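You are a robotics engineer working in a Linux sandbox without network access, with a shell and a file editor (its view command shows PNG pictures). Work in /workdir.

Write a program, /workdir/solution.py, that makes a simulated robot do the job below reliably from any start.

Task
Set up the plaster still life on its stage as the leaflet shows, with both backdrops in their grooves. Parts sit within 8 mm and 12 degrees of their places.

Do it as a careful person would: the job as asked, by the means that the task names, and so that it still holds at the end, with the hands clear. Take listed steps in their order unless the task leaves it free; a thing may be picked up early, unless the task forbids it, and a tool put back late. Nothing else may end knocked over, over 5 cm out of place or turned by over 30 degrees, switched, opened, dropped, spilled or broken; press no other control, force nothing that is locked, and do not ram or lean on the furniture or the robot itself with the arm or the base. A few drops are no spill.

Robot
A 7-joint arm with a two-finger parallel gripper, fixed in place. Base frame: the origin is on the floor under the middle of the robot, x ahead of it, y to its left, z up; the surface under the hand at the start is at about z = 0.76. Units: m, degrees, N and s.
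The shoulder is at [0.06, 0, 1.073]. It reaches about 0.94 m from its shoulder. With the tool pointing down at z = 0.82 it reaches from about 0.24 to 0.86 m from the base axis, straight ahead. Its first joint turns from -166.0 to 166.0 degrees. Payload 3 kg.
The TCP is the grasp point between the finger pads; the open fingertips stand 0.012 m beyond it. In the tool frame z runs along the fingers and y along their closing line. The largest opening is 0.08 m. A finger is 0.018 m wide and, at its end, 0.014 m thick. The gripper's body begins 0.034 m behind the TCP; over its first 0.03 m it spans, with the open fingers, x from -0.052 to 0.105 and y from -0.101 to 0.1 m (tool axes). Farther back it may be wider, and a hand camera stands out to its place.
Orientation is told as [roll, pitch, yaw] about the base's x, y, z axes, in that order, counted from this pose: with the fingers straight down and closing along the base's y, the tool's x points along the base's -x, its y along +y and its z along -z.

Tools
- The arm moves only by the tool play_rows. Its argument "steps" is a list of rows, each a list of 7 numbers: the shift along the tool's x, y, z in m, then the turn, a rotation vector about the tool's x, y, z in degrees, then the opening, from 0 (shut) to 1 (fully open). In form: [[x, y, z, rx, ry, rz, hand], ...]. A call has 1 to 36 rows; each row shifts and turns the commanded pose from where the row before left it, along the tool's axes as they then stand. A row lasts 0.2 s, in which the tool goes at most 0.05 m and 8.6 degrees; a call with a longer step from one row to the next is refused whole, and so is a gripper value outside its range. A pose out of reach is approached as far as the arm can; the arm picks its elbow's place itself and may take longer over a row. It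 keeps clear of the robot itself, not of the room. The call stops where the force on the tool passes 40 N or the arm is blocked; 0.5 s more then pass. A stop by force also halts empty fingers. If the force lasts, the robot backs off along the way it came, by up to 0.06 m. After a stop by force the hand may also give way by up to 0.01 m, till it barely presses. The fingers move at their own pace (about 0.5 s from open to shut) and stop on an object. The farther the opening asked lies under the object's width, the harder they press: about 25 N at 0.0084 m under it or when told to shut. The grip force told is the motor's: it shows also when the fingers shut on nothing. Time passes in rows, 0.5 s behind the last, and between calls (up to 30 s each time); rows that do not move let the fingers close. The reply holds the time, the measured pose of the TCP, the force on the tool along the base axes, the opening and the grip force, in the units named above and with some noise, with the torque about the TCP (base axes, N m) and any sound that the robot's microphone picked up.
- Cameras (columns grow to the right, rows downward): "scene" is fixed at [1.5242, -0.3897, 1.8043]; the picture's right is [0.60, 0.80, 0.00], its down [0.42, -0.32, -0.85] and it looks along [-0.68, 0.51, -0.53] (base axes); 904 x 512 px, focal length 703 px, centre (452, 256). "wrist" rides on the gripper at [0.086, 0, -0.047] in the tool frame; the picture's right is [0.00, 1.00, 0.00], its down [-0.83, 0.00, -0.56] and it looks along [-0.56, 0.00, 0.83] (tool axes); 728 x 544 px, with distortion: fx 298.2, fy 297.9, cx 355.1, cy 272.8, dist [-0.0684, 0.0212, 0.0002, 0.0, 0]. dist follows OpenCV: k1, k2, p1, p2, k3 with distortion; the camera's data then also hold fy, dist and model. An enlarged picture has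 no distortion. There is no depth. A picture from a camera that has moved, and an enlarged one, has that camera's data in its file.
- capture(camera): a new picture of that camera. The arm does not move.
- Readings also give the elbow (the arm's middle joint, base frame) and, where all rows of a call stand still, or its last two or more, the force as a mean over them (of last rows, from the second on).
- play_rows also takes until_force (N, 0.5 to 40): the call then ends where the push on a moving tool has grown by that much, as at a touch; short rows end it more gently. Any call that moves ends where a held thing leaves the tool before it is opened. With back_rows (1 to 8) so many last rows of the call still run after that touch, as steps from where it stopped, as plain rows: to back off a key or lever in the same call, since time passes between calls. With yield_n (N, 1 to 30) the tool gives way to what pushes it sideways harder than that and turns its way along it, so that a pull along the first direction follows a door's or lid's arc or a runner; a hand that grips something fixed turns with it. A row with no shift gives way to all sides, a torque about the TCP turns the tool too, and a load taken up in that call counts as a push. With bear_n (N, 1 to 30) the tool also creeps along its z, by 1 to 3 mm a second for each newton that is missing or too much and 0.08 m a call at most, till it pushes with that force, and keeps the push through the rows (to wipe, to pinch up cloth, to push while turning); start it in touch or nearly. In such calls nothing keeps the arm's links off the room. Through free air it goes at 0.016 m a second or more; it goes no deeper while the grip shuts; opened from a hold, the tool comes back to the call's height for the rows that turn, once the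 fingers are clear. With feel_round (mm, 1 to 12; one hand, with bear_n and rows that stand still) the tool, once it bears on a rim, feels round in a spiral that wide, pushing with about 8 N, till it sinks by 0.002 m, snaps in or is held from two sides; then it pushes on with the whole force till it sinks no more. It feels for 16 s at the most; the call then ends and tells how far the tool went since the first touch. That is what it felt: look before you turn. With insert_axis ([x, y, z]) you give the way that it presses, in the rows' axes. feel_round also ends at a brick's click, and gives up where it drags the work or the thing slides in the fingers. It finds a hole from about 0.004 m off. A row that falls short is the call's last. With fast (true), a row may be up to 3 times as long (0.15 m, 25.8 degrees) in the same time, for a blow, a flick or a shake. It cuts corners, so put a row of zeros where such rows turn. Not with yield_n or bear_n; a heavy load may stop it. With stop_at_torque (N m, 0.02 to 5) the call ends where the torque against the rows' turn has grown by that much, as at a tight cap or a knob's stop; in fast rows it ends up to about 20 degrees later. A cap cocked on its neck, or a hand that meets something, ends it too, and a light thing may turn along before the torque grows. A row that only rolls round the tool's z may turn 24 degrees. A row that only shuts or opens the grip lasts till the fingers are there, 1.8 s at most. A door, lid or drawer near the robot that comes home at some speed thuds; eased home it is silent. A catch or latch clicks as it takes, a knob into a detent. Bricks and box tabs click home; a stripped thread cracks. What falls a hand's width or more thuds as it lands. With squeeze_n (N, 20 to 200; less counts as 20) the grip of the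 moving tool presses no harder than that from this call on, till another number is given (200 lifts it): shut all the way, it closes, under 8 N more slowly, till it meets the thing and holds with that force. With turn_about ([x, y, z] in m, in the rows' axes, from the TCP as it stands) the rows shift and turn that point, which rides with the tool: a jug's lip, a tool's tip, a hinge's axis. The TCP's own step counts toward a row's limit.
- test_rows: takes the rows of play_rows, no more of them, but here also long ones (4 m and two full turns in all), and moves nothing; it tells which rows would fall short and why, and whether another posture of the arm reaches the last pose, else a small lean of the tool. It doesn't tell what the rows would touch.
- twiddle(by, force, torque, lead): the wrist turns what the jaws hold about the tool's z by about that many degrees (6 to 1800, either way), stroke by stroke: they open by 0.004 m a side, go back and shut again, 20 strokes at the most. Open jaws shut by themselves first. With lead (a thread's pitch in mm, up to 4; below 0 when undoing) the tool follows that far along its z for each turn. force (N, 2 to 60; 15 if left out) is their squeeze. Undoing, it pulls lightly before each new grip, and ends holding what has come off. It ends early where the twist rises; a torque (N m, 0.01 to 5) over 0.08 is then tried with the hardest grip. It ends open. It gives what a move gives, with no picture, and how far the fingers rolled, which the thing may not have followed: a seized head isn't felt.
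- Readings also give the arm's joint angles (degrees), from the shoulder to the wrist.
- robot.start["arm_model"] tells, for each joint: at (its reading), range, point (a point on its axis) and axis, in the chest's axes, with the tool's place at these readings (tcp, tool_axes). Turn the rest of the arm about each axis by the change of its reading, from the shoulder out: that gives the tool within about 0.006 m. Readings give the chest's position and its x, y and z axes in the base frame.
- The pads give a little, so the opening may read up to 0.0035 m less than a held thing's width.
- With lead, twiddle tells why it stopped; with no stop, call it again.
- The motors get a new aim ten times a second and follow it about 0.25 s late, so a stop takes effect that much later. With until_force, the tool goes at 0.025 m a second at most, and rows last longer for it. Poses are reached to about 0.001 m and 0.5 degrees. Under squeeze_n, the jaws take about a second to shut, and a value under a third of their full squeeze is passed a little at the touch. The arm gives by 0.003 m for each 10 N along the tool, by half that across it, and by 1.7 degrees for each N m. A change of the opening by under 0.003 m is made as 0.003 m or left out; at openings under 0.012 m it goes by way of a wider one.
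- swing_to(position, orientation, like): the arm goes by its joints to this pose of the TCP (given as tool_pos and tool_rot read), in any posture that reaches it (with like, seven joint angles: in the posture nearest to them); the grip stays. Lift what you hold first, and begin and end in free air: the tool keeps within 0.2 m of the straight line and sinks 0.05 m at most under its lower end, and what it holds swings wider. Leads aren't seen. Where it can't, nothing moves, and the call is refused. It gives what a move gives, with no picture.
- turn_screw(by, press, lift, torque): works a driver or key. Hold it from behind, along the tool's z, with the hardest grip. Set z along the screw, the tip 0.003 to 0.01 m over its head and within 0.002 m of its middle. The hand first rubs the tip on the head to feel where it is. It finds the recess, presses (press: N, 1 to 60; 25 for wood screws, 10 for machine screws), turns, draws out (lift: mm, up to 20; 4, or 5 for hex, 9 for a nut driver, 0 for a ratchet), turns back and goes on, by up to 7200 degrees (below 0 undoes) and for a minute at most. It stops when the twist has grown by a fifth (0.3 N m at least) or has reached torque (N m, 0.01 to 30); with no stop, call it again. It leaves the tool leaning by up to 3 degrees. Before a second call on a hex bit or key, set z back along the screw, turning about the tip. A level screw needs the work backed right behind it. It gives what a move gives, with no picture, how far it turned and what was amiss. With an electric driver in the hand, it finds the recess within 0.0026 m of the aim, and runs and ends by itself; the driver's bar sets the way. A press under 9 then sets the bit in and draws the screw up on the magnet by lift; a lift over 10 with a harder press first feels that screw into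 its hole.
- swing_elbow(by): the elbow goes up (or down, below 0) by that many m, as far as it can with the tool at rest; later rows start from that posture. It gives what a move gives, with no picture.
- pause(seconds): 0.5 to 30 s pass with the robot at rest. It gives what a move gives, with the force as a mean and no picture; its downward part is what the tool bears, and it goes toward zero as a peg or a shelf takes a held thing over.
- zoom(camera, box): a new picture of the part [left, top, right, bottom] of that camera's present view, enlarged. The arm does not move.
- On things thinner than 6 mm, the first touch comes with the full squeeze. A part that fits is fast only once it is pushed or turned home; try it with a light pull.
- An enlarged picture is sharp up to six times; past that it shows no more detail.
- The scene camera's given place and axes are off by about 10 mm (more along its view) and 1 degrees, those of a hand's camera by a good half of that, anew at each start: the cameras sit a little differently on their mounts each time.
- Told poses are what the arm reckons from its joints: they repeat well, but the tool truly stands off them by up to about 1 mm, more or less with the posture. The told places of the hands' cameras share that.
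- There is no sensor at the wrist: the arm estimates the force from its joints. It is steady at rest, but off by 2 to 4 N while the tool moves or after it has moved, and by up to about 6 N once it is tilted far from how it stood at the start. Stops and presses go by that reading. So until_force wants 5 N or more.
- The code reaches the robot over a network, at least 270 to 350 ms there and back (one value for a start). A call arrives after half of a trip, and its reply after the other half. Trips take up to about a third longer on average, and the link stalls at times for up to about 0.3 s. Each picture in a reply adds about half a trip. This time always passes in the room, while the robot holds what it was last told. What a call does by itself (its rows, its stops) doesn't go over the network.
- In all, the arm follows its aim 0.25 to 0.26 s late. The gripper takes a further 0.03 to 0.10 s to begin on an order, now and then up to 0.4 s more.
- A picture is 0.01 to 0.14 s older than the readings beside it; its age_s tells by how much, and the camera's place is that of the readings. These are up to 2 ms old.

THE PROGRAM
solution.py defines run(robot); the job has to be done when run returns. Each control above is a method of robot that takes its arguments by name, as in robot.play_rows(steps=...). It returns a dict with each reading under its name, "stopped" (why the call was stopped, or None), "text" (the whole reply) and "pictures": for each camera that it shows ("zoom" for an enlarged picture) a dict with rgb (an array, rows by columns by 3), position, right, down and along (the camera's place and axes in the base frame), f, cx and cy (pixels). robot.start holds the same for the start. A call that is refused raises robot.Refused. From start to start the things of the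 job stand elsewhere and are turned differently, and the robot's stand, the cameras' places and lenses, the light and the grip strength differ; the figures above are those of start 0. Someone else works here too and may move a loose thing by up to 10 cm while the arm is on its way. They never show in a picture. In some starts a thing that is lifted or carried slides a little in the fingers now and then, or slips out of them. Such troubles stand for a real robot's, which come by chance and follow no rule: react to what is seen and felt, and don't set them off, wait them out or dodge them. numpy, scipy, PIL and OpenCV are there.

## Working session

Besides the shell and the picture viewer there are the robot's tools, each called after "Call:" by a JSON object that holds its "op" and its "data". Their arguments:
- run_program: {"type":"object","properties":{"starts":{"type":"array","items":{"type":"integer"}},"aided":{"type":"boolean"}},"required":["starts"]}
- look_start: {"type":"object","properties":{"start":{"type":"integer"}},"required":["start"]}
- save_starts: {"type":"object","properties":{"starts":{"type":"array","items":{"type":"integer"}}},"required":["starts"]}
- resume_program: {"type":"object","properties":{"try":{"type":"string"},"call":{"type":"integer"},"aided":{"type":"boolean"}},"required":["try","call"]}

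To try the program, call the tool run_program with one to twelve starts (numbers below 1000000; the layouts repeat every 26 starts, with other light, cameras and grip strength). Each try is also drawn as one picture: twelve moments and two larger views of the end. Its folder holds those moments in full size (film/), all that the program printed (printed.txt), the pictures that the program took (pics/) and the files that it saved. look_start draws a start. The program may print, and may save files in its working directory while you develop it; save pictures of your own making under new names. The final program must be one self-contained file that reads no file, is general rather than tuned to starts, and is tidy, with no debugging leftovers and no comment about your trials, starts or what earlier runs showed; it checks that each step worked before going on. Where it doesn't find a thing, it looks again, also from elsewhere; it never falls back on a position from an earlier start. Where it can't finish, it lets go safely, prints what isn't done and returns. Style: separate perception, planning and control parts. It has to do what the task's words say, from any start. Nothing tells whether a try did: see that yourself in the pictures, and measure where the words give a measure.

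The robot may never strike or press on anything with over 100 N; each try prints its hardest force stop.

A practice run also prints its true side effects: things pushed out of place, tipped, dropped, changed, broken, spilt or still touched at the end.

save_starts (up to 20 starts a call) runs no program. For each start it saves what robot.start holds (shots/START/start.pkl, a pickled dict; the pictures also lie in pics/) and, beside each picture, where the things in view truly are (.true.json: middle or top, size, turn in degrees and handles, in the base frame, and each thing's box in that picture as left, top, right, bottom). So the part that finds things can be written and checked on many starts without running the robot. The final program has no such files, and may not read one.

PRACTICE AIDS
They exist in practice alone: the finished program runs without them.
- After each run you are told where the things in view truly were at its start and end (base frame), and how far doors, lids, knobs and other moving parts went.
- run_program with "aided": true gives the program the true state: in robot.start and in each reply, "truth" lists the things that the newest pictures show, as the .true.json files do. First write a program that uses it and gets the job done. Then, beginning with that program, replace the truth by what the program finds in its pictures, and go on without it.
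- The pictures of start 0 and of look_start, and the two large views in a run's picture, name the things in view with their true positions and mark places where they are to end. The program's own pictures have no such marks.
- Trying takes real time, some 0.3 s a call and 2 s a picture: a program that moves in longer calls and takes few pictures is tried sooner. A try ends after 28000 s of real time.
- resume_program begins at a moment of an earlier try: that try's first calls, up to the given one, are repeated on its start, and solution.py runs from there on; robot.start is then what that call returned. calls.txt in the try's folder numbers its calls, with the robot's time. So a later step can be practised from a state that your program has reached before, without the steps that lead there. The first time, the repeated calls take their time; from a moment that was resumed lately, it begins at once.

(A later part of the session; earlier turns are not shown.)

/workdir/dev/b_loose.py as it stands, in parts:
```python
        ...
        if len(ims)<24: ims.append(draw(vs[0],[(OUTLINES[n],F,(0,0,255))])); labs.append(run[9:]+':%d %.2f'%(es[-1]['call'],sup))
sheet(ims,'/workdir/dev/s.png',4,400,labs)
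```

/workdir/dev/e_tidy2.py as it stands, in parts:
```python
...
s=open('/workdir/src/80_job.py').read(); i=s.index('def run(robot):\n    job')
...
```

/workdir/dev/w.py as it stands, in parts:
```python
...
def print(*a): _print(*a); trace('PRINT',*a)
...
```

Call:
{"op": "run_program", "data": {"starts": [208,209,210,211,212,213,214,215,216,217,218,219]}}

```text
start 208: the program ran to its end; ended at 849 s after 323 calls; force stops 0; side effects: none; picture: runs/038_start208/film.png
truly, at the start (base frame, m): still-life stage middle [0.625, 0.501, 0.769], turned -75.0 degrees; wide backdrop middle [0.122, 0.567, 0.834], turned 6.0 degrees; narrow backdrop middle [0.248, 0.542, 0.834], turned 6.0 degrees; plaster cube middle [0.175, 0.434, 0.8], turned -19.0 degrees; plaster tube middle [0.017, 0.511, 0.81], turned 66.0 degrees; plaster cone middle [-0.044, 0.396, 0.771], turned 87.0 degrees; plaster ball middle [0.267, 0.448, 0.798], turned 104.0 degrees; plaster prism middle [0.139, 0.511, 0.802], turned -5.0 degrees
truly, at the end (base frame, m): still-life stage middle [0.622, 0.497, 0.769], turned -75.0 degrees; wide backdrop middle [0.696, 0.507, 0.836], turned 105.0 degrees; narrow backdrop middle [0.594, 0.605, 0.836], turned 15.0 degrees; plaster cube middle [0.632, 0.55, 0.802], turned -135.0 degrees; plaster tube middle [0.665, 0.444, 0.812], turned -163.0 degrees; plaster cone middle [0.633, 0.55, 0.866], turned 118.0 degrees; plaster ball middle [0.665, 0.444, 0.864], turned 79.0 degrees; plaster prism middle [0.582, 0.473, 0.804], turned -15.0 degrees; plain ear cup middle [0.801, 0.73, 0.801], turned to 0.0 degrees (shut 0.0, open 95.0); folding headphones middle [0.788, 0.768, 0.784], turned 0.0 degrees; headphones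 power key middle [0.789, 0.802, 0.831], slid to -0.0 (shut 0.0, open 0.001); keyed ear cup middle [0.779, 0.822, 0.8], turned to 0.0 degrees (shut 0.0, open 95.0)
truly, parts that move: plain ear cup turns from 0 (shut) to 95 (open) degrees: 0 at the start, 0 to 0 on the way, 0 at the end; sharpener crank turns from 0 (shut) to 360 (open) degrees: 0 at the start, 0 to 0 on the way, 0 at the end; keyed ear cup turns from 0 (shut) to 95 (open) degrees: 0 at the start, 0 to 0 on the way, 0 at the end; eraser case lid turns from 0 (shut) to 120 (open) degrees: -0 at the start, -0 to -0 on the way, -0 at the end; headphones power key slides from 0 (shut) to 1 (open) mm: -0 at the start, -0 to -0 on the way, -0 at the end
Setback: the arm was stopped: stopped in row 5: the held thing left the tool; the commanded pose is now the measured one.
The still life is set up.

start 209: the program ran to its end; ended at 822 s after 318 calls; force stops 0; side effects: none; picture: runs/038_start209/film.png
truly, at the start (base frame, m): still-life stage middle [0.523, 0.591, 0.769], turned -146.0 degrees; wide backdrop middle [0.144, 0.664, 0.834], turned -3.0 degrees; narrow backdrop middle [0.265, 0.62, 0.834], turned -3.0 degrees; plaster cube middle [0.135, 0.464, 0.791], turned 93.0 degrees; plaster tube middle [-0.047, 0.582, 0.78], turned 92.0 degrees; plaster cone middle [-0.053, 0.525, 0.771], turned 28.0 degrees; plaster ball middle [0.251, 0.525, 0.798], turned -122.0 degrees; plaster prism middle [0.105, 0.545, 0.802], turned 128.0 degrees; cast board middle [0.185, 0.585, 0.768], turned -3.0 degrees; sharpener crank middle [-0.087, 0.85, 0.811], turned to 0.0 degrees (shut 0.0, open 360.0)
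truly, at the end (base frame, m): still-life stage middle [0.494, 0.56, 0.769], turned -150.0 degrees; wide backdrop middle [0.524, 0.492, 0.836], turned 30.0 degrees; narrow backdrop middle [0.587, 0.614, 0.836], turned -60.0 degrees; plaster cube middle [0.545, 0.565, 0.802], turned 149.0 degrees; plaster tube middle [0.453, 0.504, 0.812], turned 156.0 degrees; plaster cone middle [0.546, 0.566, 0.866], turned 119.0 degrees; plaster ball middle [0.453, 0.504, 0.864], turned -43.0 degrees; plaster prism middle [0.46, 0.592, 0.804], turned 31.0 degrees; plain ear cup middle [0.801, 0.83, 0.801], turned to 0.0 degrees (shut 0.0, open 95.0); still-life leaflet middle [0.268, 0.84, 0.893], turned 0.0 degrees; folding headphones middle [0.788, 0.868, 0.784], turned 0.0 degrees
truly, parts that move: sharpener crank turns from 0 (shut) to 360 (open) degrees: 0 at the start, 0 to 0 on the way, 0 at the end; plain ear cup turns from 0 (shut) to 95 (open) degrees: 0 at the start, 0 to 0 on the way, 0 at the end; eraser case lid turns from 0 (shut) to 120 (open) degrees: -0 at the start, -0 to -0 on the way, -0 at the end; keyed ear cup turns from 0 (shut) to 95 (open) degrees: 0 at the start, 0 to 0 on the way, 0 at the end
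The still life is set up.

start 210: the program ran to its end; ended at 709 s after 268 calls; force stops 0; side effects: none; picture: runs/038_start210/film.png
truly, at the start (base frame, m): still-life stage middle [0.44, 0.637, 0.769], turned -89.0 degrees; wide backdrop middle [-0.057, 0.733, 0.834], turned -4.0 degrees; narrow backdrop middle [0.063, 0.688, 0.834], turned -4.0 degrees; plaster cube middle [-0.013, 0.533, 0.792], turned -103.0 degrees; plaster tube middle [0.128, 0.736, 0.81], turned 69.0 degrees; plaster cone middle [-0.049, 0.67, 0.816], turned 169.0 degrees; plaster ball middle [0.1, 0.599, 0.795], turned -4.0 degrees; plaster prism middle [-0.156, 0.67, 0.802], turned 96.0 degrees
truly, at the end (base frame, m): still-life stage middle [0.434, 0.629, 0.769], turned -88.0 degrees; wide backdrop middle [0.505, 0.624, 0.836], turned -88.0 degrees; narrow backdrop middle [0.431, 0.741, 0.836], turned -178.0 degrees; plaster cube middle [0.455, 0.677, 0.802], turned 32.0 degrees; plaster tube middle [0.465, 0.568, 0.812], turned 100.0 degrees; plaster cone middle [0.457, 0.678, 0.866], turned 128.0 degrees; plaster ball middle [0.465, 0.568, 0.864], turned -44.0 degrees; plaster prism middle [0.391, 0.616, 0.804], turned -29.0 degrees
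truly, parts that move: plain ear cup turns from 0 (shut) to 95 (open) degrees: 0 at the start, 0 to 0 on the way, 0 at the end; sharpener crank turns from 0 (shut) to 360 (open) degrees: 0 at the start, 0 to 0 on the way, 0 at the end; keyed ear cup turns from 0 (shut) to 95 (open) degrees: 0 at the start, 0 to 0 on the way, 0 at the end; eraser case lid turns from 0 (shut) to 120 (open) degrees: -0 at the start, -0 to -0 on the way, -0 at the end; headphones power key slides from 0 (shut) to 1 (open) mm: -0 at the start, -0 to -0 on the way, -0 at the end
The still life is set up.

start 211: the program ran to its end; ended at 1052 s after 351 calls; force stops 0; side effects: sl prism on the floor; picture: runs/038_start211/film.png
truly, at the start (base frame, m): still-life stage middle [0.517, 0.643, 0.769], turned 11.0 degrees; wide backdrop middle [0.123, 0.704, 0.834], turned -5.0 degrees; narrow backdrop middle [0.242, 0.656, 0.834], turned -5.0 degrees; plaster cube middle [0.117, 0.575, 0.8], turned -5.0 degrees; plaster tube middle [-0.044, 0.664, 0.78], turned -95.0 degrees; plaster cone middle [0.032, 0.55, 0.816], turned -129.0 degrees; plaster ball middle [0.384, 0.583, 0.782], turned -154.0 degrees; plaster prism middle [0.187, 0.543, 0.802], turned -125.0 degrees
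truly, at the end (base frame, m): still-life stage middle [0.517, 0.642, 0.769], turned 11.0 degrees; wide backdrop middle [0.51, 0.72, 0.836], turned 11.0 degrees; narrow backdrop middle [0.41, 0.621, 0.836], turned 101.0 degrees; plaster cube middle [0.467, 0.655, 0.802], turned 41.0 degrees; plaster tube middle [0.573, 0.682, 0.812], turned -173.0 degrees; plaster cone middle [0.468, 0.654, 0.866], turned -175.0 degrees; plaster ball middle [0.573, 0.682, 0.864], turned 2.0 degrees; cast board middle [0.161, 0.624, 0.768], turned -5.0 degrees; still-life leaflet middle [0.268, 0.89, 0.893], turned 0.0 degrees; shavings tray middle [0.001, 0.9, 0.783], turned 0.0 degrees; sharpener crank middle [-0.087, 0.9, 0.811], turned to 0.0 degrees (shut 0.0, open 360.0)
truly, parts that move: sharpener crank turns from 0 (shut) to 360 (open) degrees: 0 at the start, 0 to 0 on the way, 0 at the end; eraser case lid turns from 0 (shut) to 120 (open) degrees: -0 at the start, -0 to -0 on the way, -0 at the end; plain ear cup turns from 0 (shut) to 95 (open) degrees: 0 at the start, 0 to 0 on the way, 0 at the end; keyed ear cup turns from 0 (shut) to 95 (open) degrees: 0 at the start, 0 to 0 on the way, 0 at the end
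Setback: the arm was stopped: stopped in row 10: the held thing left the tool; the commanded pose is now the measured one.
Gave up (Impasse): the prism was not found.
Not done: prism.

start 212: the program ran to its end; ended at 792 s after 311 calls; force stops 0; side effects: none; picture: runs/038_start212/film.png
truly, at the start (base frame, m): still-life stage middle [0.404, 0.604, 0.769], turned -173.0 degrees; wide backdrop middle [-0.026, 0.698, 0.834], turned 0.0 degrees; narrow backdrop middle [0.097, 0.66, 0.834], turned 0.0 degrees; plaster cube middle [-0.022, 0.538, 0.8], turned -4.0 degrees; plaster tube middle [0.212, 0.485, 0.78], turned 41.0 degrees; plaster cone middle [0.108, 0.491, 0.805], turned -177.0 degrees; plaster ball middle [0.25, 0.614, 0.782], turned 84.0 degrees; plaster prism middle [-0.198, 0.521, 0.781], turned -71.0 degrees; cast board middle [0.019, 0.622, 0.768], turned 0.0 degrees; still-life leaflet middle [0.118, 0.84, 0.893], turned 0.0 degrees; shavings tray middle [-0.149, 0.85, 0.783], turned 0.0 degrees; sharpener crank middle [-0.237, 0.85, 0.811], turned to 0.0 degrees (shut 0.0, open 360.0)
truly, at the end (base frame, m): still-life stage middle [0.403, 0.603, 0.769], turned -174.0 degrees; wide backdrop middle [0.403, 0.528, 0.836], turned 6.0 degrees; narrow backdrop middle [0.511, 0.614, 0.836], turned 96.0 degrees; plaster cube middle [0.454, 0.587, 0.802], turned 36.0 degrees; plaster tube middle [0.345, 0.568, 0.812], turned 26.0 degrees; plaster cone middle [0.453, 0.586, 0.866], turned 136.0 degrees; plaster ball middle [0.345, 0.568, 0.864], turned 170.0 degrees; plaster prism middle [0.386, 0.647, 0.804], turned 126.0 degrees; plain ear cup middle [0.651, 0.83, 0.801], turned to 0.0 degrees (shut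 0.0, open 95.0); folding headphones middle [0.638, 0.868, 0.784], turned 0.0 degrees; headphones power key middle [0.639, 0.902, 0.831], slid to -0.0 (shut 0.0, open 0.001)
truly, parts that move: sharpener crank turns from 0 (shut) to 360 (open) degrees: 0 at the start, 0 to 0 on the way, 0 at the end; eraser case lid turns from 0 (shut) to 120 (open) degrees: -0 at the start, -0 to -0 on the way, -0 at the end; plain ear cup turns from 0 (shut) to 95 (open) degrees: 0 at the start, 0 to 0 on the way, 0 at the end; headphones power key slides from 0 (shut) to 1 (open) mm: -0 at the start, -0 to -0 on the way, -0 at the end; keyed ear cup turns from 0 (shut) to 95 (open) degrees: 0 at the start, 0 to 0 on the way, 0 at the end
The still life is set up.

start 213: the program ran to its end; ended at 913 s after 336 calls; force stops 0; side effects: none; picture: runs/038_start213/film.png
truly, at the start (base frame, m): still-life stage middle [0.577, 0.605, 0.769], turned 175.0 degrees; wide backdrop middle [0.175, 0.681, 0.834], turned 0.0 degrees; narrow backdrop middle [0.298, 0.643, 0.834], turned 0.0 degrees; plaster cube middle [0.18, 0.553, 0.8], turned 0.0 degrees; plaster tube middle [0.072, 0.627, 0.81], turned 86.0 degrees; plaster cone middle [0.087, 0.553, 0.816], turned -33.0 degrees; plaster ball middle [0.325, 0.545, 0.798], turned -92.0 degrees; plaster prism middle [0.25, 0.532, 0.802], turned -119.0 degrees; cast board middle [0.22, 0.605, 0.768], turned 0.0 degrees
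truly, at the end (base frame, m): still-life stage middle [0.548, 0.568, 0.769], turned 176.0 degrees; wide backdrop middle [0.535, 0.495, 0.836], turned -4.0 degrees; narrow backdrop middle [0.656, 0.562, 0.836], turned -93.0 degrees; plaster cube middle [0.596, 0.544, 0.802], turned -154.0 degrees; plaster tube middle [0.485, 0.544, 0.812], turned 1.0 degrees; plaster cone middle [0.595, 0.546, 0.866], turned -74.0 degrees; plaster ball middle [0.485, 0.544, 0.864], turned -65.0 degrees; plaster prism middle [0.538, 0.614, 0.804], turned 116.0 degrees
truly, parts that move: sharpener crank turns from 0 (shut) to 360 (open) degrees: 0 at the start, 0 to 0 on the way, 0 at the end; eraser case lid turns from 0 (shut) to 120 (open) degrees: -0 at the start, -0 to -0 on the way, -0 at the end; plain ear cup turns from 0 (shut) to 95 (open) degrees: 0 at the start, 0 to 0 on the way, 0 at the end; keyed ear cup turns from 0 (shut) to 95 (open) degrees: 0 at the start, 0 to 0 on the way, 0 at the end
Setback: the arm was stopped: stopped in row 7: the held thing left the tool; the commanded pose is now the measured one.
Setback: the arm was stopped: stopped in row 13: the held thing left the tool; the commanded pose is now the measured one.
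Setback: the arm was stopped: stopped in row 13: the held thing left the tool; the commanded pose is now the measured one.
The still life is set up.

start 214: the program ran to its end; ended at 731 s after 280 calls; force stops 0; side effects: none; picture: runs/038_start214/film.png
truly, at the start (base frame, m): still-life stage middle [0.636, 0.064, 0.769], turned -129.0 degrees; wide backdrop middle [0.446, 0.404, 0.834], turned -46.0 degrees; narrow backdrop middle [0.505, 0.29, 0.834], turned -46.0 degrees; plaster cube middle [0.4, 0.328, 0.8], turned -128.0 degrees; plaster tube middle [0.349, 0.412, 0.81], turned -46.0 degrees; plaster cone middle [0.287, 0.379, 0.816], turned 71.0 degrees; plaster ball middle [0.45, 0.256, 0.798], turned 123.0 degrees; plaster prism middle [0.334, 0.191, 0.781], turned 135.0 degrees
truly, at the end (base frame, m): still-life stage middle [0.638, 0.065, 0.769], turned -130.0 degrees; wide backdrop middle [0.69, 0.012, 0.836], turned -130.0 degrees; narrow backdrop middle [0.706, 0.147, 0.836], turned -39.0 degrees; plaster cube middle [0.686, 0.088, 0.802], turned 170.0 degrees; plaster tube middle [0.62, -0.001, 0.812], turned -38.0 degrees; plaster cone middle [0.687, 0.089, 0.866], turned 18.0 degrees; plaster ball middle [0.62, -0.001, 0.864], turned -166.0 degrees; plaster prism middle [0.596, 0.084, 0.804], turned -129.0 degrees; still-life leaflet middle [0.642, 0.405, 0.893], turned -45.0 degrees; eraser case lid middle [0.896, 0.303, 0.787], turned to -0.0 degrees (shut 0.0, open 120.0); eraser case middle [0.898, 0.304, 0.773], turned -45.0 degrees; folding headphones middle [1.029, 0.058, 0.784], turned -45.0 degrees; plain ear cup middle [1.012, 0.021, 0.801], turned to 0.0 degrees (shut 0.0, open 95.0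)
truly, parts that move: sharpener crank turns from 0 (shut) to 360 (open) degrees: 0 at the start, 0 to 0 on the way, 0 at the end; plain ear cup turns from 0 (shut) to 95 (open) degrees: 0 at the start, 0 to 0 on the way, 0 at the end; keyed ear cup turns from 0 (shut) to 95 (open) degrees: 0 at the start, 0 to 0 on the way, 0 at the end; eraser case lid turns from 0 (shut) to 120 (open) degrees: -0 at the start, -0 to -0 on the way, -0 at the end
The still life is set up.

start 215: the program ran to its end; ended at 758 s after 276 calls; force stops 0; side effects: none; picture: runs/038_start215/film.png
truly, at the start (base frame, m): still-life stage middle [0.54, 0.624, 0.769], turned 9.0 degrees; wide backdrop middle [0.124, 0.689, 0.834], turned -4.0 degrees; narrow backdrop middle [0.244, 0.642, 0.834], turned -4.0 degrees; plaster cube middle [0.059, 0.631, 0.8], turned 113.0 degrees; plaster tube middle [0.312, 0.724, 0.796], turned 68.0 degrees; plaster ball middle [0.274, 0.54, 0.798], turned -91.0 degrees; plaster prism middle [0.193, 0.528, 0.802], turned 60.0 degrees
truly, at the end (base frame, m): still-life stage middle [0.539, 0.624, 0.769], turned 9.0 degrees; wide backdrop middle [0.534, 0.702, 0.836], turned 9.0 degrees; narrow backdrop middle [0.429, 0.606, 0.836], turned -81.0 degrees; plaster cube middle [0.489, 0.638, 0.802], turned 129.0 degrees; plaster tube middle [0.595, 0.661, 0.812], turned 65.0 degrees; plaster cone middle [0.564, 0.686, 0.789], turned -38.0 degrees; plaster ball middle [0.274, 0.54, 0.798], turned -91.0 degrees; plaster prism middle [0.193, 0.528, 0.802], turned 60.0 degrees; folding headphones middle [0.788, 0.868, 0.784], turned 0.0 degrees; eraser case lid middle [0.52, 0.947, 0.787], turned to -0.0 degrees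 (shut 0.0, open 120.0); plain ear cup middle [0.801, 0.83, 0.801], turned to 0.0 degrees (shut 0.0, open 95.0); still-life leaflet middle [0.268, 0.84, 0.893], turned 0.0 degrees; eraser case middle [0.52, 0.95, 0.773], turned 0.0 degrees; keyed ear cup middle [0.779, 0.922, 0.8], turned to 0.0 degrees (shut 0.0, open 95.0); white eraser chip middle [0.848, 0.866, 0.762], turned 0.0 degrees; cast board middle [0.163, 0.609, 0.768], turned -4.0 degrees
truly, parts that move: eraser case lid turns from 0 (shut) to 120 (open) degrees: -0 at the start, -0 to -0 on the way, -0 at the end; sharpener crank turns from 0 (shut) to 360 (open) degrees: 0 at the start, 0 to 0 on the way, 0 at the end; plain ear cup turns from 0 (shut) to 95 (open) degrees: 0 at the start, 0 to 0 on the way, 0 at the end; keyed ear cup turns from 0 (shut) to 95 (open) degrees: 0 at the start, 0 to 0 on the way, 0 at the end
Setback: there is no way to move the cone.
Setback: there is no way to move the cone.
Setback: there is no way to move the cone.
Setback: there is no way to move the cone.
Setback: there is no way to move the cone.
Not done: cone, ball, prism.

start 216: the program ran to its end; ended at 675 s after 254 calls; force stops 0; side effects: none; picture: runs/038_start216/film.png
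truly, at the start (base frame, m): still-life stage middle [0.711, 0.096, 0.769], turned -51.0 degrees; wide backdrop middle [0.452, 0.48, 0.834], turned -45.0 degrees; narrow backdrop middle [0.512, 0.365, 0.834], turned -45.0 degrees; plaster cube middle [0.408, 0.332, 0.8], turned 116.0 degrees; plaster tube middle [0.385, 0.459, 0.81], turned 152.0 degrees; plaster cone middle [0.26, 0.386, 0.805], turned -167.0 degrees; plaster ball middle [0.489, 0.266, 0.798], turned 150.0 degrees; plaster prism middle [0.434, 0.168, 0.781], turned 136.0 degrees
truly, at the end (base frame, m): still-life stage middle [0.71, 0.096, 0.769], turned -50.0 degrees; wide backdrop middle [0.771, 0.138, 0.836], turned -50.0 degrees; narrow backdrop middle [0.64, 0.179, 0.836], turned -140.0 degrees; plaster cube middle [0.696, 0.146, 0.802], turned 160.0 degrees; plaster tube middle [0.772, 0.068, 0.812], turned 36.0 degrees; plaster cone middle [0.696, 0.147, 0.866], turned 153.0 degrees; plaster ball middle [0.772, 0.068, 0.864], turned 123.0 degrees; plaster prism middle [0.684, 0.058, 0.804], turned 131.0 degrees; plain ear cup middle [1.012, 0.091, 0.801], turned to 0.0 degrees (shut 0.0, open 95.0); folding headphones middle [1.029, 0.128, 0.784], turned -45.0 degrees; keyed ear cup middle [1.062, 0.172, 0.8], turned to 0.0 degrees (shut 0.0, open 95.0)
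truly, parts that move: plain ear cup turns from 0 (shut) to 95 (open) degrees: 0 at the start, 0 to 0 on the way, 0 at the end; eraser case lid turns from 0 (shut) to 120 (open) degrees: -0 at the start, -0 to -0 on the way, -0 at the end; sharpener crank turns from 0 (shut) to 360 (open) degrees: 0 at the start, 0 to 0 on the way, 0 at the end; keyed ear cup turns from 0 (shut) to 95 (open) degrees: 0 at the start, 0 to 0 on the way, 0 at the end; headphones power key slides from 0 (shut) to 1 (open) mm: -0 at the start, -0 to -0 on the way, -0 at the end
The still life is set up.

start 217: the program ran to its end; ended at 759 s after 298 calls; force stops 0; side effects: none; picture: runs/038_start217/film.png
truly, at the start (base frame, m): still-life stage middle [0.702, 0.054, 0.769], turned -29.0 degrees; wide backdrop middle [0.525, 0.387, 0.834], turned -48.0 degrees; narrow backdrop middle [0.579, 0.27, 0.834], turned -48.0 degrees; plaster cube middle [0.485, 0.346, 0.8], turned 33.0 degrees; plaster tube middle [0.37, 0.495, 0.78], turned 42.0 degrees; plaster cone middle [0.314, 0.318, 0.805], turned 138.0 degrees; plaster ball middle [0.408, 0.264, 0.798], turned 175.0 degrees; plaster prism middle [0.497, 0.245, 0.802], turned -48.0 degrees; cast board middle [0.499, 0.303, 0.768], turned -48.0 degrees; still-life leaflet middle [0.712, 0.405, 0.893], turned -45.0 degrees
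truly, at the end (base frame, m): still-life stage middle [0.701, 0.055, 0.769], turned -29.0 degrees; wide backdrop middle [0.745, 0.119, 0.836], turned -29.0 degrees; narrow backdrop middle [0.603, 0.108, 0.836], turned -119.0 degrees; plaster cube middle [0.67, 0.095, 0.802], turned -89.0 degrees; plaster tube middle [0.77, 0.048, 0.812], turned 6.0 degrees; plaster cone middle [0.67, 0.096, 0.866], turned 140.0 degrees; plaster ball middle [0.77, 0.048, 0.864], turned -159.0 degrees; plaster prism middle [0.691, 0.01, 0.804], turned 92.0 degrees; cast board middle [0.499, 0.303, 0.768], turned -48.0 degrees
truly, parts that move: sharpener crank turns from 0 (shut) to 360 (open) degrees: 0 at the start, 0 to 0 on the way, 0 at the end; eraser case lid turns from 0 (shut) to 120 (open) degrees: -0 at the start, -0 to -0 on the way, -0 at the end; plain ear cup turns from 0 (shut) to 95 (open) degrees: 0 at the start, 0 to 0 on the way, 0 at the end; keyed ear cup turns from 0 (shut) to 95 (open) degrees: 0 at the start, 0 to 0 on the way, 0 at the end
Setback: the arm was stopped: stopped in row 10: the held thing left the tool; the commanded pose is now the measured one.
Setback: the arm was stopped: stopped in row 11: the held thing left the tool; the commanded pose is now the measured one.
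The still life is set up.

start 218: the program ran to its end; ended at 658 s after 256 calls; force stops 0; side effects: none; picture: runs/038_start218/film.png
truly, at the start (base frame, m): still-life stage middle [0.603, 0.556, 0.769], turned -5.0 degrees; wide backdrop middle [0.179, 0.606, 0.834], turned -3.0 degrees; narrow backdrop middle [0.3, 0.562, 0.834], turned -3.0 degrees; plaster cube middle [0.154, 0.444, 0.8], turned 27.0 degrees; plaster tube middle [0.066, 0.565, 0.81], turned 166.0 degrees; plaster cone middle [0.07, 0.469, 0.816], turned 73.0 degrees; plaster ball middle [0.162, 0.555, 0.798], turned 39.0 degrees; plaster prism middle [0.287, 0.502, 0.802], turned -146.0 degrees
truly, at the end (base frame, m): still-life stage middle [0.603, 0.555, 0.769], turned -4.0 degrees; wide backdrop middle [0.615, 0.628, 0.836], turned -4.0 degrees; narrow backdrop middle [0.495, 0.563, 0.836], turned 86.0 degrees; plaster cube middle [0.557, 0.581, 0.802], turned 26.0 degrees; plaster tube middle [0.668, 0.579, 0.812], turned -16.0 degrees; plaster cone middle [0.557, 0.581, 0.866], turned 22.0 degrees; plaster ball middle [0.668, 0.579, 0.864], turned 74.0 degrees; plaster prism middle [0.613, 0.511, 0.804], turned -4.0 degrees; still-life leaflet middle [0.318, 0.79, 0.893], turned 0.0 degrees; eraser case lid middle [0.57, 0.897, 0.787], turned to -0.0 degrees (shut 0.0, open 120.0); eraser case middle [0.57, 0.9, 0.773], turned 0.0 degrees; folding headphones middle [0.838, 0.818, 0.784], turned 0.0 degrees
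truly, parts that move: eraser case lid turns from 0 (shut) to 120 (open) degrees: -0 at the start, -0 to -0 on the way, -0 at the end; sharpener crank turns from 0 (shut) to 360 (open) degrees: 0 at the start, 0 to 0 on the way, 0 at the end; plain ear cup turns from 0 (shut) to 95 (open) degrees: 0 at the start, 0 to 0 on the way, 0 at the end; keyed ear cup turns from 0 (shut) to 95 (open) degrees: 0 at the start, 0 to 0 on the way, 0 at the end; headphones power key slides from 0 (shut) to 1 (open) mm: -0 at the start, -0 to -0 on the way, -0 at the end
The still life is set up.

start 219: the program ran to its end; ended at 645 s after 254 calls; force stops 0; side effects: none; picture: runs/038_start219/film.png
truly, at the start (base frame, m): still-life stage middle [0.655, 0.095, 0.769], turned 118.0 degrees; wide backdrop middle [0.429, 0.464, 0.834], turned -45.0 degrees; narrow backdrop middle [0.489, 0.35, 0.834], turned -45.0 degrees; plaster cube middle [0.269, 0.547, 0.784], turned -33.0 degrees; plaster tube middle [0.561, 0.341, 0.81], turned 120.0 degrees; plaster cone middle [0.315, 0.398, 0.816], turned 133.0 degrees; plaster ball middle [0.533, 0.191, 0.782], turned -100.0 degrees; plaster prism middle [0.378, 0.28, 0.802], turned 37.0 degrees; cast board middle [0.407, 0.378, 0.768], turned -45.0 degrees; still-life leaflet middle [0.642, 0.475, 0.893], turned -45.0 degrees; shavings tray middle [0.46, 0.671, 0.783], turned -45.0 degrees; sharpener crank middle [0.398, 0.733, 0.811], turned to 0.0 degrees (shut 0.0, open 360.0)
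truly, at the end (base frame, m): still-life stage middle [0.655, 0.096, 0.769], turned 118.0 degrees; wide backdrop middle [0.585, 0.069, 0.836], turned -62.0 degrees; narrow backdrop middle [0.703, 0.003, 0.836], turned -152.0 degrees; plaster cube middle [0.658, 0.042, 0.802], turned 86.0 degrees; plaster tube middle [0.599, 0.137, 0.812], turned 137.0 degrees; plaster cone middle [0.658, 0.042, 0.866], turned 75.0 degrees; plaster ball middle [0.599, 0.137, 0.864], turned 179.0 degrees; plaster prism middle [0.687, 0.127, 0.804], turned 58.0 degrees; still-life leaflet middle [0.642, 0.475, 0.893], turned -45.0 degrees; eraser case lid middle [0.896, 0.373, 0.787], turned to -0.0 degrees (shut 0.0, open 120.0); eraser case middle [0.898, 0.375, 0.773], turned -45.0 degrees; folding headphones middle [1.029, 0.128, 0.784], turned -45.0 degrees; plain ear cup middle [1.012, 0.091, 0.801], turned to 0.0 degrees (shut 0.0, open 95.0)
truly, parts that move: sharpener crank turns from 0 (shut) to 360 (open) degrees: 0 at the start, 0 to 0 on the way, 0 at the end; eraser case lid turns from 0 (shut) to 120 (open) degrees: -0 at the start, -0 to -0 on the way, -0 at the end; plain ear cup turns from 0 (shut) to 95 (open) degrees: 0 at the start, 0 to 0 on the way, 0 at the end; keyed ear cup turns from 0 (shut) to 95 (open) degrees: 0 at the start, 0 to 0 on the way, 0 at the end
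The still life is set up.
```

View /workdir/runs/038_start215/film.png

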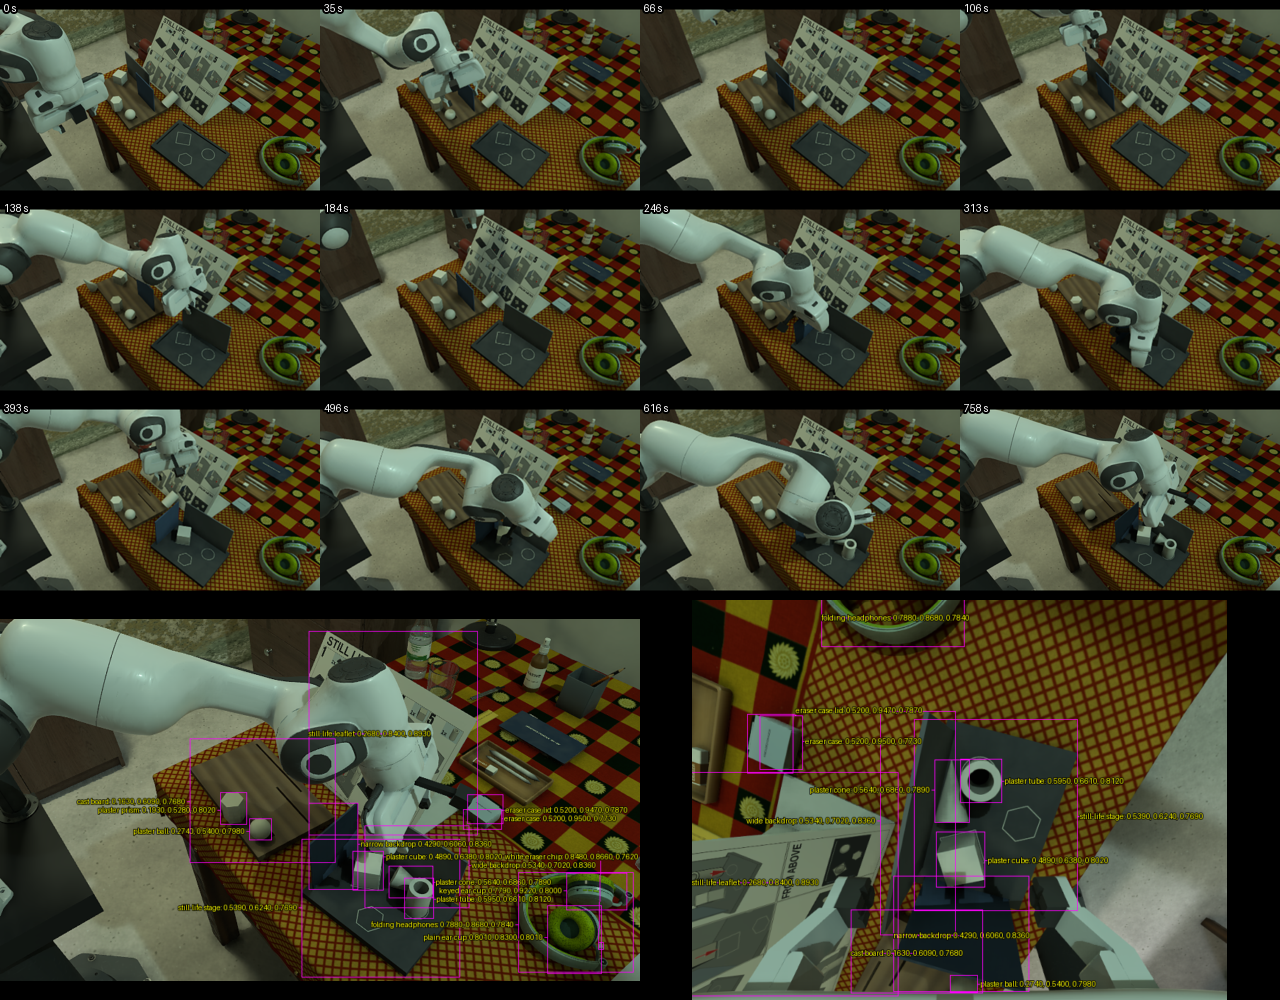

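```bash
cd /workdir/runs/038_start215; ls . film | head -40; ls pics | wc -l; sed -n 150,235p calls.txt | cut -c1-220
```

```text
.:
calls.txt
film
film.png
pics
printed.txt
solution.py

film:
00_0s.png
01_35s.png
02_66s.png
03_106s.png
04_138s.png
05_184s.png
06_246s.png
07_313s.png
08_393s.png
09_496s.png
10_616s.png
11_758s.png
174
150 409.9 s play_rows
151 412.6 s play_rows
152 414.0 s play_rows
153 415.4 s play_rows
154 417.0 s play_rows
155 420.4 s play_rows
156 429.0 s play_rows
157 430.0 s play_rows
158 430.3 s zoom
159 432.5 s play_rows
160 432.8 s zoom
161 435.0 s play_rows
162 436.4 s play_rows
163 437.8 s play_rows
164 443.4 s play_rows
165 445.0 s play_rows
166 447.9 s play_rows
167 449.5 s play_rows
168 454.8 s play_rows
169 455.1 s zoom
170 458.8 s play_rows
171 459.1 s zoom
172 462.0 s play_rows
173 462.3 s zoom
174 466.0 s play_rows
175 466.4 s zoom
176 471.5 s play_rows
177 476.0 s play_rows
178 476.3 s zoom
179 478.2 s play_rows
180 481.0 s play_rows
181 482.6 s play_rows
182 486.0 s play_rows
183 495.6 s play_rows
184 496.8 s play_rows
185 497.1 s zoom
186 499.6 s play_rows
187 499.9 s zoom
188 502.2 s play_rows
189 503.6 s play_rows
190 505.0 s play_rows
191 511.4 s play_rows
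192 513.0 s play_rows
193 515.9 s play_rows
194 517.5 s play_rows
195 520.5 s play_rows
196 520.8 s zoom
197 524.6 s play_rows
198 524.9 s zoom
199 530.1 s play_rows
200 530.5 s zoom
201 534.9 s play_rows
202 535.2 s zoom
203 540.5 s play_rows
204 547.2 s play_rows
205 547.5 s zoom
206 549.4 s play_rows
207 552.1 s play_rows
208 553.5 s play_rows
209 555.0 s play_rows
210 556.6 s play_rows
211 560.0 s play_rows
212 569.2 s play_rows
213 574.1 s play_rows
214 574.4 s zoom
215 577.5 s play_rows
216 577.9 s zoom
217 580.1 s play_rows
218 581.5 s play_rows
219 583.0 s play_rows
220 585.4 s play_rows
221 587.1 s play_rows
222 588.7 s play_rows
223 591.5 s play_rows
224 593.4 s play_rows
225 596.5 s play_rows
226 596.8 s zoom
227 601.5 s play_rows
228 601.8 s zoom
229 607.4 s play_rows
230 607.8 s zoom
231 611.7 s play_rows
232 612.0 s zoom
233 616.1 s play_rows
234 616.4 s zoom
235 620.3 s play_rows
```

```bash
cd /workdir/runs/038_start215; ls pics | grep png | tr '\n' ' '; cat > /workdir/dev/sheet.py <<'EOF'
"""sheet.py run:start from to cols width -> dev/s.png (pictures by number)"""
import sys,glob,os,numpy as np,cv2
run,st=sys.argv[1].split('_'); a,b,cols,w=map(int,sys.argv[2:6])
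fs=[f for f in sorted(glob.glob(f'/workdir/runs/{run}_start{st}/pics/*.png')) if a<=int(os.path.basename(f).split('_')[0])<=b]
ims=[]
for f in fs:
    im=cv2.imread(f); im=cv2.resize(im,(w,w*3//4),interpolation=cv2.INTER_AREA); im=(255*(im/255.)**.7).astype(np.uint8); cv2.putText(im,os.path.basename(f)[:-4],(4,16),0,.55,(0,255,255),2); ims.append(im)
while len(ims)%cols: ims.append(np.zeros_like(ims[0]))
cv2.imwrite('/workdir/dev/s.png',np.vstack([np.hstack(ims[i:i+cols]) for i in range(0,len(ims),cols)]))
EOF
grep -n -E "zoom|capture" calls.txt | awk '{print NR": "$0}' | sed -n 48,75p | tr '\n' ';'
```

```text
000_scene.png 000_wrist.png 002_wrist.png 005_wrist.png 008_zoom.png 011_zoom.png 015_zoom.png 018_zoom.png 020_zoom.png 023_zoom.png 025_zoom.png 029_zoom.png 032_zoom.png 035_zoom.png 038_zoom.png 042_zoom.png 053_zoom.png 055_zoom.png 071_zoom.png 073_zoom.png 076_zoom.png 078_zoom.png 082_zoom.png 092_zoom.png 094_zoom.png 119_zoom.png 121_zoom.png 123_zoom.png 126_zoom.png 129_zoom.png 137_zoom.png 139_zoom.png 149_zoom.png 152_zoom.png 154_zoom.png 155_zoom.png 161_zoom.png 163_zoom.png 165_zoom.png 166_zoom.png 172_zoom.png 174_zoom.png 176_zoom.png 179_zoom.png 182_zoom.png 192_zoom.png 194_zoom.png 204_zoom.png 206_zoom.png 209_zoom.png 211_zoom.png 214_zoom.png 222_zoom.png 224_zoom.png 233_zoom.png 236_zoom.png 238_zoom.png 240_zoom.png 243_zoom.png 253_zoom.png 255_zoom.png 266_zoom.png 268_zoom.png 270_zoom.png 272_zoom.png 275_zoom.png 277_zoom.png 279_zoom.png 281_zoom.png 283_zoom.png 285_zoom.png 288_zoom.png 290_zoom.png 292_zoom.png 294_zoom.png 296_zoom.png 299_zoom.png 301_zoom.png 303_zoom.png 305_zoom.png 307_zoom.png 309_zoom.png 312_zoom.png 314_zoom.png 316_zoom.png 318_zoom.png 320_zoom.png 48: 173:173 462.3 s zoom;49: 175:175 466.4 s zoom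;50: 178:178 476.3 s zoom;51: 185:185 497.1 s zoom;52: 187:187 499.9 s zoom;53: 196:196 520.8 s zoom;54: 198:198 524.9 s zoom;55: 200:200 530.5 s zoom;56: 202:202 535.2 s zoom;57: 205:205 547.5 s zoom;58: 214:214 574.4 s zoom;59: 216:216 577.9 s zoom;60: 226:226 596.8 s zoom;61: 228:228 601.8 s zoom;62: 230:230 607.8 s zoom;63: 232:232 612.0 s zoom;64: 234:234 616.4 s zoom;65: 236:236 620.6 s zoom;66: 238:238 633.7 s zoom;67: 240:240 637.6 s zoom;68: 242:242 642.3 s zoom;69: 244:244 648.4 s zoom;70: 246:246 652.4 s zoom;71: 248:248 665.4 s zoom;72: 250:250 669.3 s zoom;73: 252:252 673.5 s zoom;74: 254:254 679.6 s zoom;75: 256:256 687.1 s zoom;
```

```bash
cd /workdir/dev; python sheet.py 038_215 222 277 4 400
```

```text
(no output)
```

View /workdir/dev/s.png

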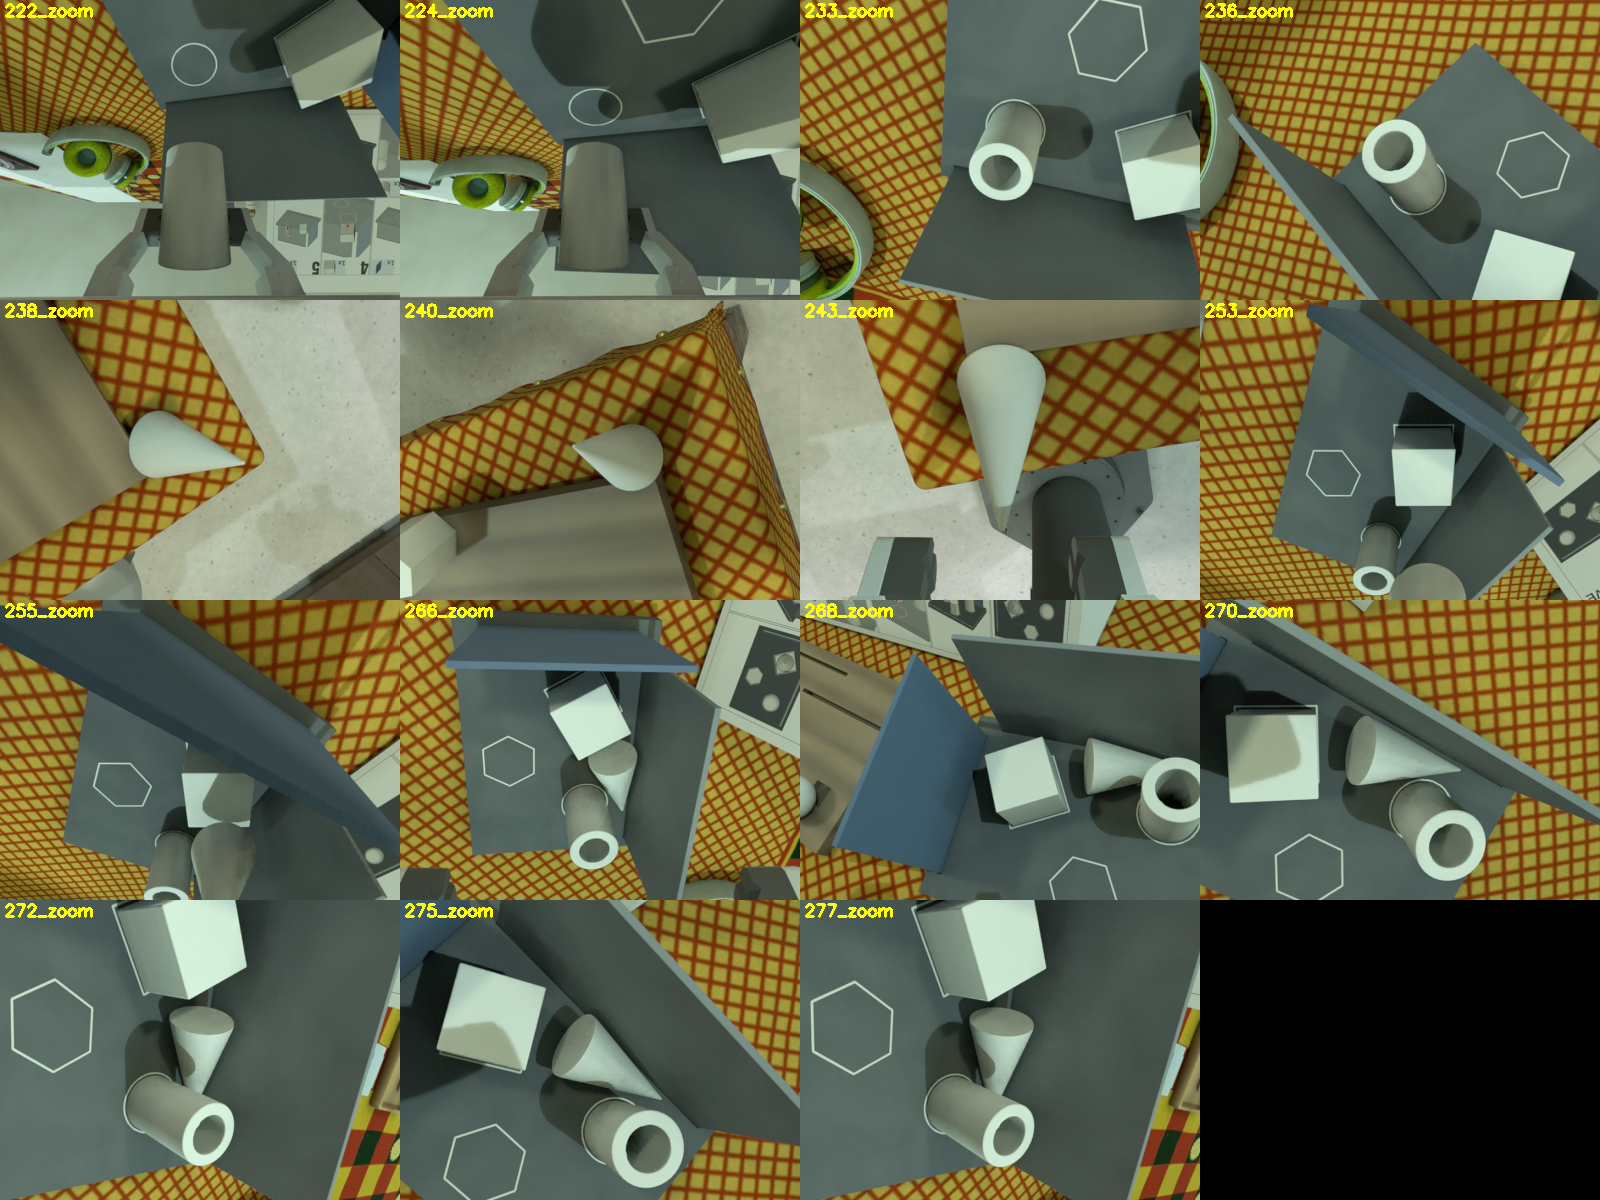

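```bash
cd /workdir; cat > solution.py <<'EOF'
import numpy as np
def run(robot):
    for r in (robot.start, robot.capture(camera="wrist"), robot.capture(camera="scene")):
        print(r.get("tool_pos"), r.get("tool_rot"), r.get("finger_gap"))
        t=r.get("truth") or []
        if isinstance(t,dict): t=[x for v in t.values() for x in (v if isinstance(v,list) else [])]
        for x in t:
            if isinstance(x,dict) and 'cone' in x.get('name',''): print(x)
EOF
cat runs/038_start215/pics/243_zoom.json; cat runs/038_start215/pics/255_zoom.json
```

```text
{"position": [0.0324, 0.5539, 0.9451], "right": [0.9694, -0.2347, -0.0723], "down": [-0.1996, -0.9244, 0.325], "along": [-0.1431, -0.3006, -0.9429], "f": 704.1, "cx": 372.8, "cy": 178.5, "age_s": 0.04}{"position": [0.4154, 0.5795, 0.9532], "right": [-0.6304, 0.7763, 0.001], "down": [0.5578, 0.452, 0.6961], "along": [0.5399, 0.4394, -0.7179], "f": 428.9, "cx": 400.5, "cy": 415.9, "age_s": 0.02}
```

Call:
{"op": "resume_program", "data": {"try": "038_start215", "call": 209, "aided": true}}

```text
start 215: the program ran to its end; ended at 556 s after 2 calls; force stops 0; side effects: none; picture: runs/039_start215/film.png
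truly, at the start (base frame, m): still-life stage middle [0.54, 0.624, 0.769], turned 9.0 degrees; wide backdrop middle [0.124, 0.689, 0.834], turned -4.0 degrees; narrow backdrop middle [0.244, 0.642, 0.834], turned -4.0 degrees; plaster cube middle [0.059, 0.631, 0.8], turned 113.0 degrees; plaster tube middle [0.312, 0.724, 0.796], turned 68.0 degrees; plaster ball middle [0.274, 0.54, 0.798], turned -91.0 degrees; plaster prism middle [0.193, 0.528, 0.802], turned 60.0 degrees
truly, at the end (base frame, m): still-life stage middle [0.539, 0.624, 0.769], turned 9.0 degrees; wide backdrop middle [0.534, 0.702, 0.836], turned 9.0 degrees; narrow backdrop middle [0.43, 0.606, 0.836], turned -81.0 degrees; plaster cube middle [0.489, 0.638, 0.802], turned 129.0 degrees; plaster tube middle [0.595, 0.661, 0.812], turned 65.0 degrees; plaster cone middle [0.008, 0.494, 0.806], turned 100.0 degrees; plaster ball middle [0.274, 0.54, 0.798], turned -91.0 degrees; plaster prism middle [0.193, 0.528, 0.802], turned 60.0 degrees; cast board middle [0.163, 0.609, 0.768], turned -4.0 degrees; sharpener crank middle [-0.087, 0.85, 0.811], turned to 0.0 degrees (shut 0.0, open 360.0); still-life leaflet middle [0.268, 0.84, 0.893], turned 0.0 degrees
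truly, parts that move: eraser case lid turns from 0 (shut) to 120 (open) degrees: -0 at the start, -0 to -0 on the way, -0 at the end; sharpener crank turns from 0 (shut) to 360 (open) degrees: 0 at the start, 0 to 0 on the way, 0 at the end; plain ear cup turns from 0 (shut) to 95 (open) degrees: 0 at the start, 0 to 0 on the way, 0 at the end; keyed ear cup turns from 0 (shut) to 95 (open) degrees: 0 at the start, 0 to 0 on the way, 0 at the end
[0.0085, 0.4886, 0.8184] [-4.4, 15.7, -103.5] 0.038
None None None
{'name': 'plaster cone', 'centre': [0.008, 0.494, 0.806], 'size': [0.044, 0.044, 0.08], 'yaw': 100.0, 'tilt': 26, 'foot_top_z': [0.758, 0.853]}
None None None
{'name': 'plaster cone', 'centre': [0.008, 0.494, 0.806], 'size': [0.044, 0.044, 0.08], 'yaw': 100.0, 'tilt': 26, 'foot_top_z': [0.758, 0.853]}
```

Call:
{"op": "resume_program", "data": {"try": "038_start215", "call": 211, "aided": true}}

```text
start 215: the program ran to its end; ended at 561 s after 2 calls; force stops 0; side effects: sl cone is still touched; picture: runs/040_start215/film.png
truly, at the start (base frame, m): still-life stage middle [0.54, 0.624, 0.769], turned 9.0 degrees; wide backdrop middle [0.124, 0.689, 0.834], turned -4.0 degrees; narrow backdrop middle [0.244, 0.642, 0.834], turned -4.0 degrees; plaster cube middle [0.059, 0.631, 0.8], turned 113.0 degrees; plaster tube middle [0.312, 0.724, 0.796], turned 68.0 degrees; plaster ball middle [0.274, 0.54, 0.798], turned -91.0 degrees; plaster prism middle [0.193, 0.528, 0.802], turned 60.0 degrees
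truly, at the end (base frame, m): still-life stage middle [0.539, 0.624, 0.769], turned 9.0 degrees; wide backdrop middle [0.534, 0.702, 0.836], turned 9.0 degrees; narrow backdrop middle [0.43, 0.606, 0.836], turned -81.0 degrees; plaster cube middle [0.489, 0.638, 0.802], turned 129.0 degrees; plaster tube middle [0.595, 0.661, 0.812], turned 65.0 degrees; plaster cone middle [0.009, 0.494, 0.85], turned 100.0 degrees; plaster ball middle [0.274, 0.54, 0.798], turned -91.0 degrees; plaster prism middle [0.193, 0.528, 0.802], turned 60.0 degrees; cast board middle [0.163, 0.609, 0.768], turned -4.0 degrees; sharpener crank middle [-0.087, 0.85, 0.811], turned to 0.0 degrees (shut 0.0, open 360.0); still-life leaflet middle [0.268, 0.84, 0.893], turned 0.0 degrees
truly, parts that move: sharpener crank turns from 0 (shut) to 360 (open) degrees: 0 at the start, 0 to 0 on the way, 0 at the end
[0.009, 0.4888, 0.8633] [-4.4, 15.7, -103.5] 0.0208
{'name': 'plaster cone', 'centre': [0.01, 0.494, 0.85], 'size': [0.044, 0.044, 0.08], 'yaw': 100.0, 'tilt': 26, 'foot_top_z': [0.803, 0.898]}
None None None
{'name': 'plaster cone', 'centre': [0.009, 0.494, 0.85], 'size': [0.044, 0.044, 0.08], 'yaw': 100.0, 'tilt': 26, 'foot_top_z': [0.803, 0.898]}
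None None None
{'name': 'plaster cone', 'centre': [0.009, 0.494, 0.85], 'size': [0.044, 0.044, 0.08], 'yaw': 100.0, 'tilt': 26, 'foot_top_z': [0.803, 0.898]}
```

Call:
{"op": "resume_program", "data": {"try": "038_start215", "call": 216, "aided": true}}

```text
start 215: the program ran to its end; ended at 579 s after 2 calls; force stops 0; side effects: sl cone is still touched; picture: runs/041_start215/film.png
truly, at the start (base frame, m): still-life stage middle [0.54, 0.624, 0.769], turned 9.0 degrees; wide backdrop middle [0.124, 0.689, 0.834], turned -4.0 degrees; narrow backdrop middle [0.244, 0.642, 0.834], turned -4.0 degrees; plaster cube middle [0.059, 0.631, 0.8], turned 113.0 degrees; plaster tube middle [0.312, 0.724, 0.796], turned 68.0 degrees; plaster ball middle [0.274, 0.54, 0.798], turned -91.0 degrees; plaster prism middle [0.193, 0.528, 0.802], turned 60.0 degrees
truly, at the end (base frame, m): still-life stage middle [0.539, 0.624, 0.769], turned 9.0 degrees; wide backdrop middle [0.534, 0.702, 0.836], turned 9.0 degrees; narrow backdrop middle [0.43, 0.606, 0.836], turned -81.0 degrees; plaster cube middle [0.489, 0.638, 0.802], turned 129.0 degrees; plaster tube middle [0.595, 0.661, 0.812], turned 65.0 degrees; plaster cone middle [0.49, 0.638, 0.909], turned -117.0 degrees; plaster ball middle [0.274, 0.54, 0.798], turned -91.0 degrees; plaster prism middle [0.193, 0.528, 0.802], turned 60.0 degrees; still-life leaflet middle [0.268, 0.84, 0.893], turned 0.0 degrees; eraser case lid middle [0.52, 0.947, 0.787], turned to -0.0 degrees (shut 0.0, open 120.0); eraser case middle [0.52, 0.95, 0.773], turned 0.0 degrees; cast board middle [0.163, 0.609, 0.768], turned -4.0 degrees; folding headphones middle [0.788, 0.868, 0.784],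 turned 0.0 degrees; plain ear cup middle [0.801, 0.83, 0.801], turned to 0.0 degrees (shut 0.0, open 95.0); keyed ear cup middle [0.779, 0.922, 0.8], turned to 0.0 degrees (shut 0.0, open 95.0)
truly, parts that move: sharpener crank turns from 0 (shut) to 360 (open) degrees: 0 at the start, 0 to 0 on the way, 0 at the end; eraser case lid turns from 0 (shut) to 120 (open) degrees: -0 at the start, -0 to -0 on the way, -0 at the end; plain ear cup turns from 0 (shut) to 95 (open) degrees: 0 at the start, 0 to 0 on the way, 0 at the end; keyed ear cup turns from 0 (shut) to 95 (open) degrees: 0 at the start, 0 to 0 on the way, 0 at the end
[0.4887, 0.6376, 0.9235] [0.1, -10.0, 39.4] 0.0205
{'name': 'plaster cone', 'centre': [0.49, 0.638, 0.908], 'size': [0.044, 0.044, 0.08], 'yaw': -117.0, 'tilt': 0, 'foot_top_z': [0.868, 0.949]}
None None None
{'name': 'plaster cone', 'centre': [0.49, 0.638, 0.909], 'size': [0.044, 0.044, 0.08], 'yaw': -117.0, 'tilt': 0, 'foot_top_z': [0.869, 0.949]}
None None None
{'name': 'plaster cone', 'centre': [0.49, 0.638, 0.909], 'size': [0.044, 0.044, 0.08], 'yaw': -117.0, 'tilt': 0, 'foot_top_z': [0.869, 0.949]}
```

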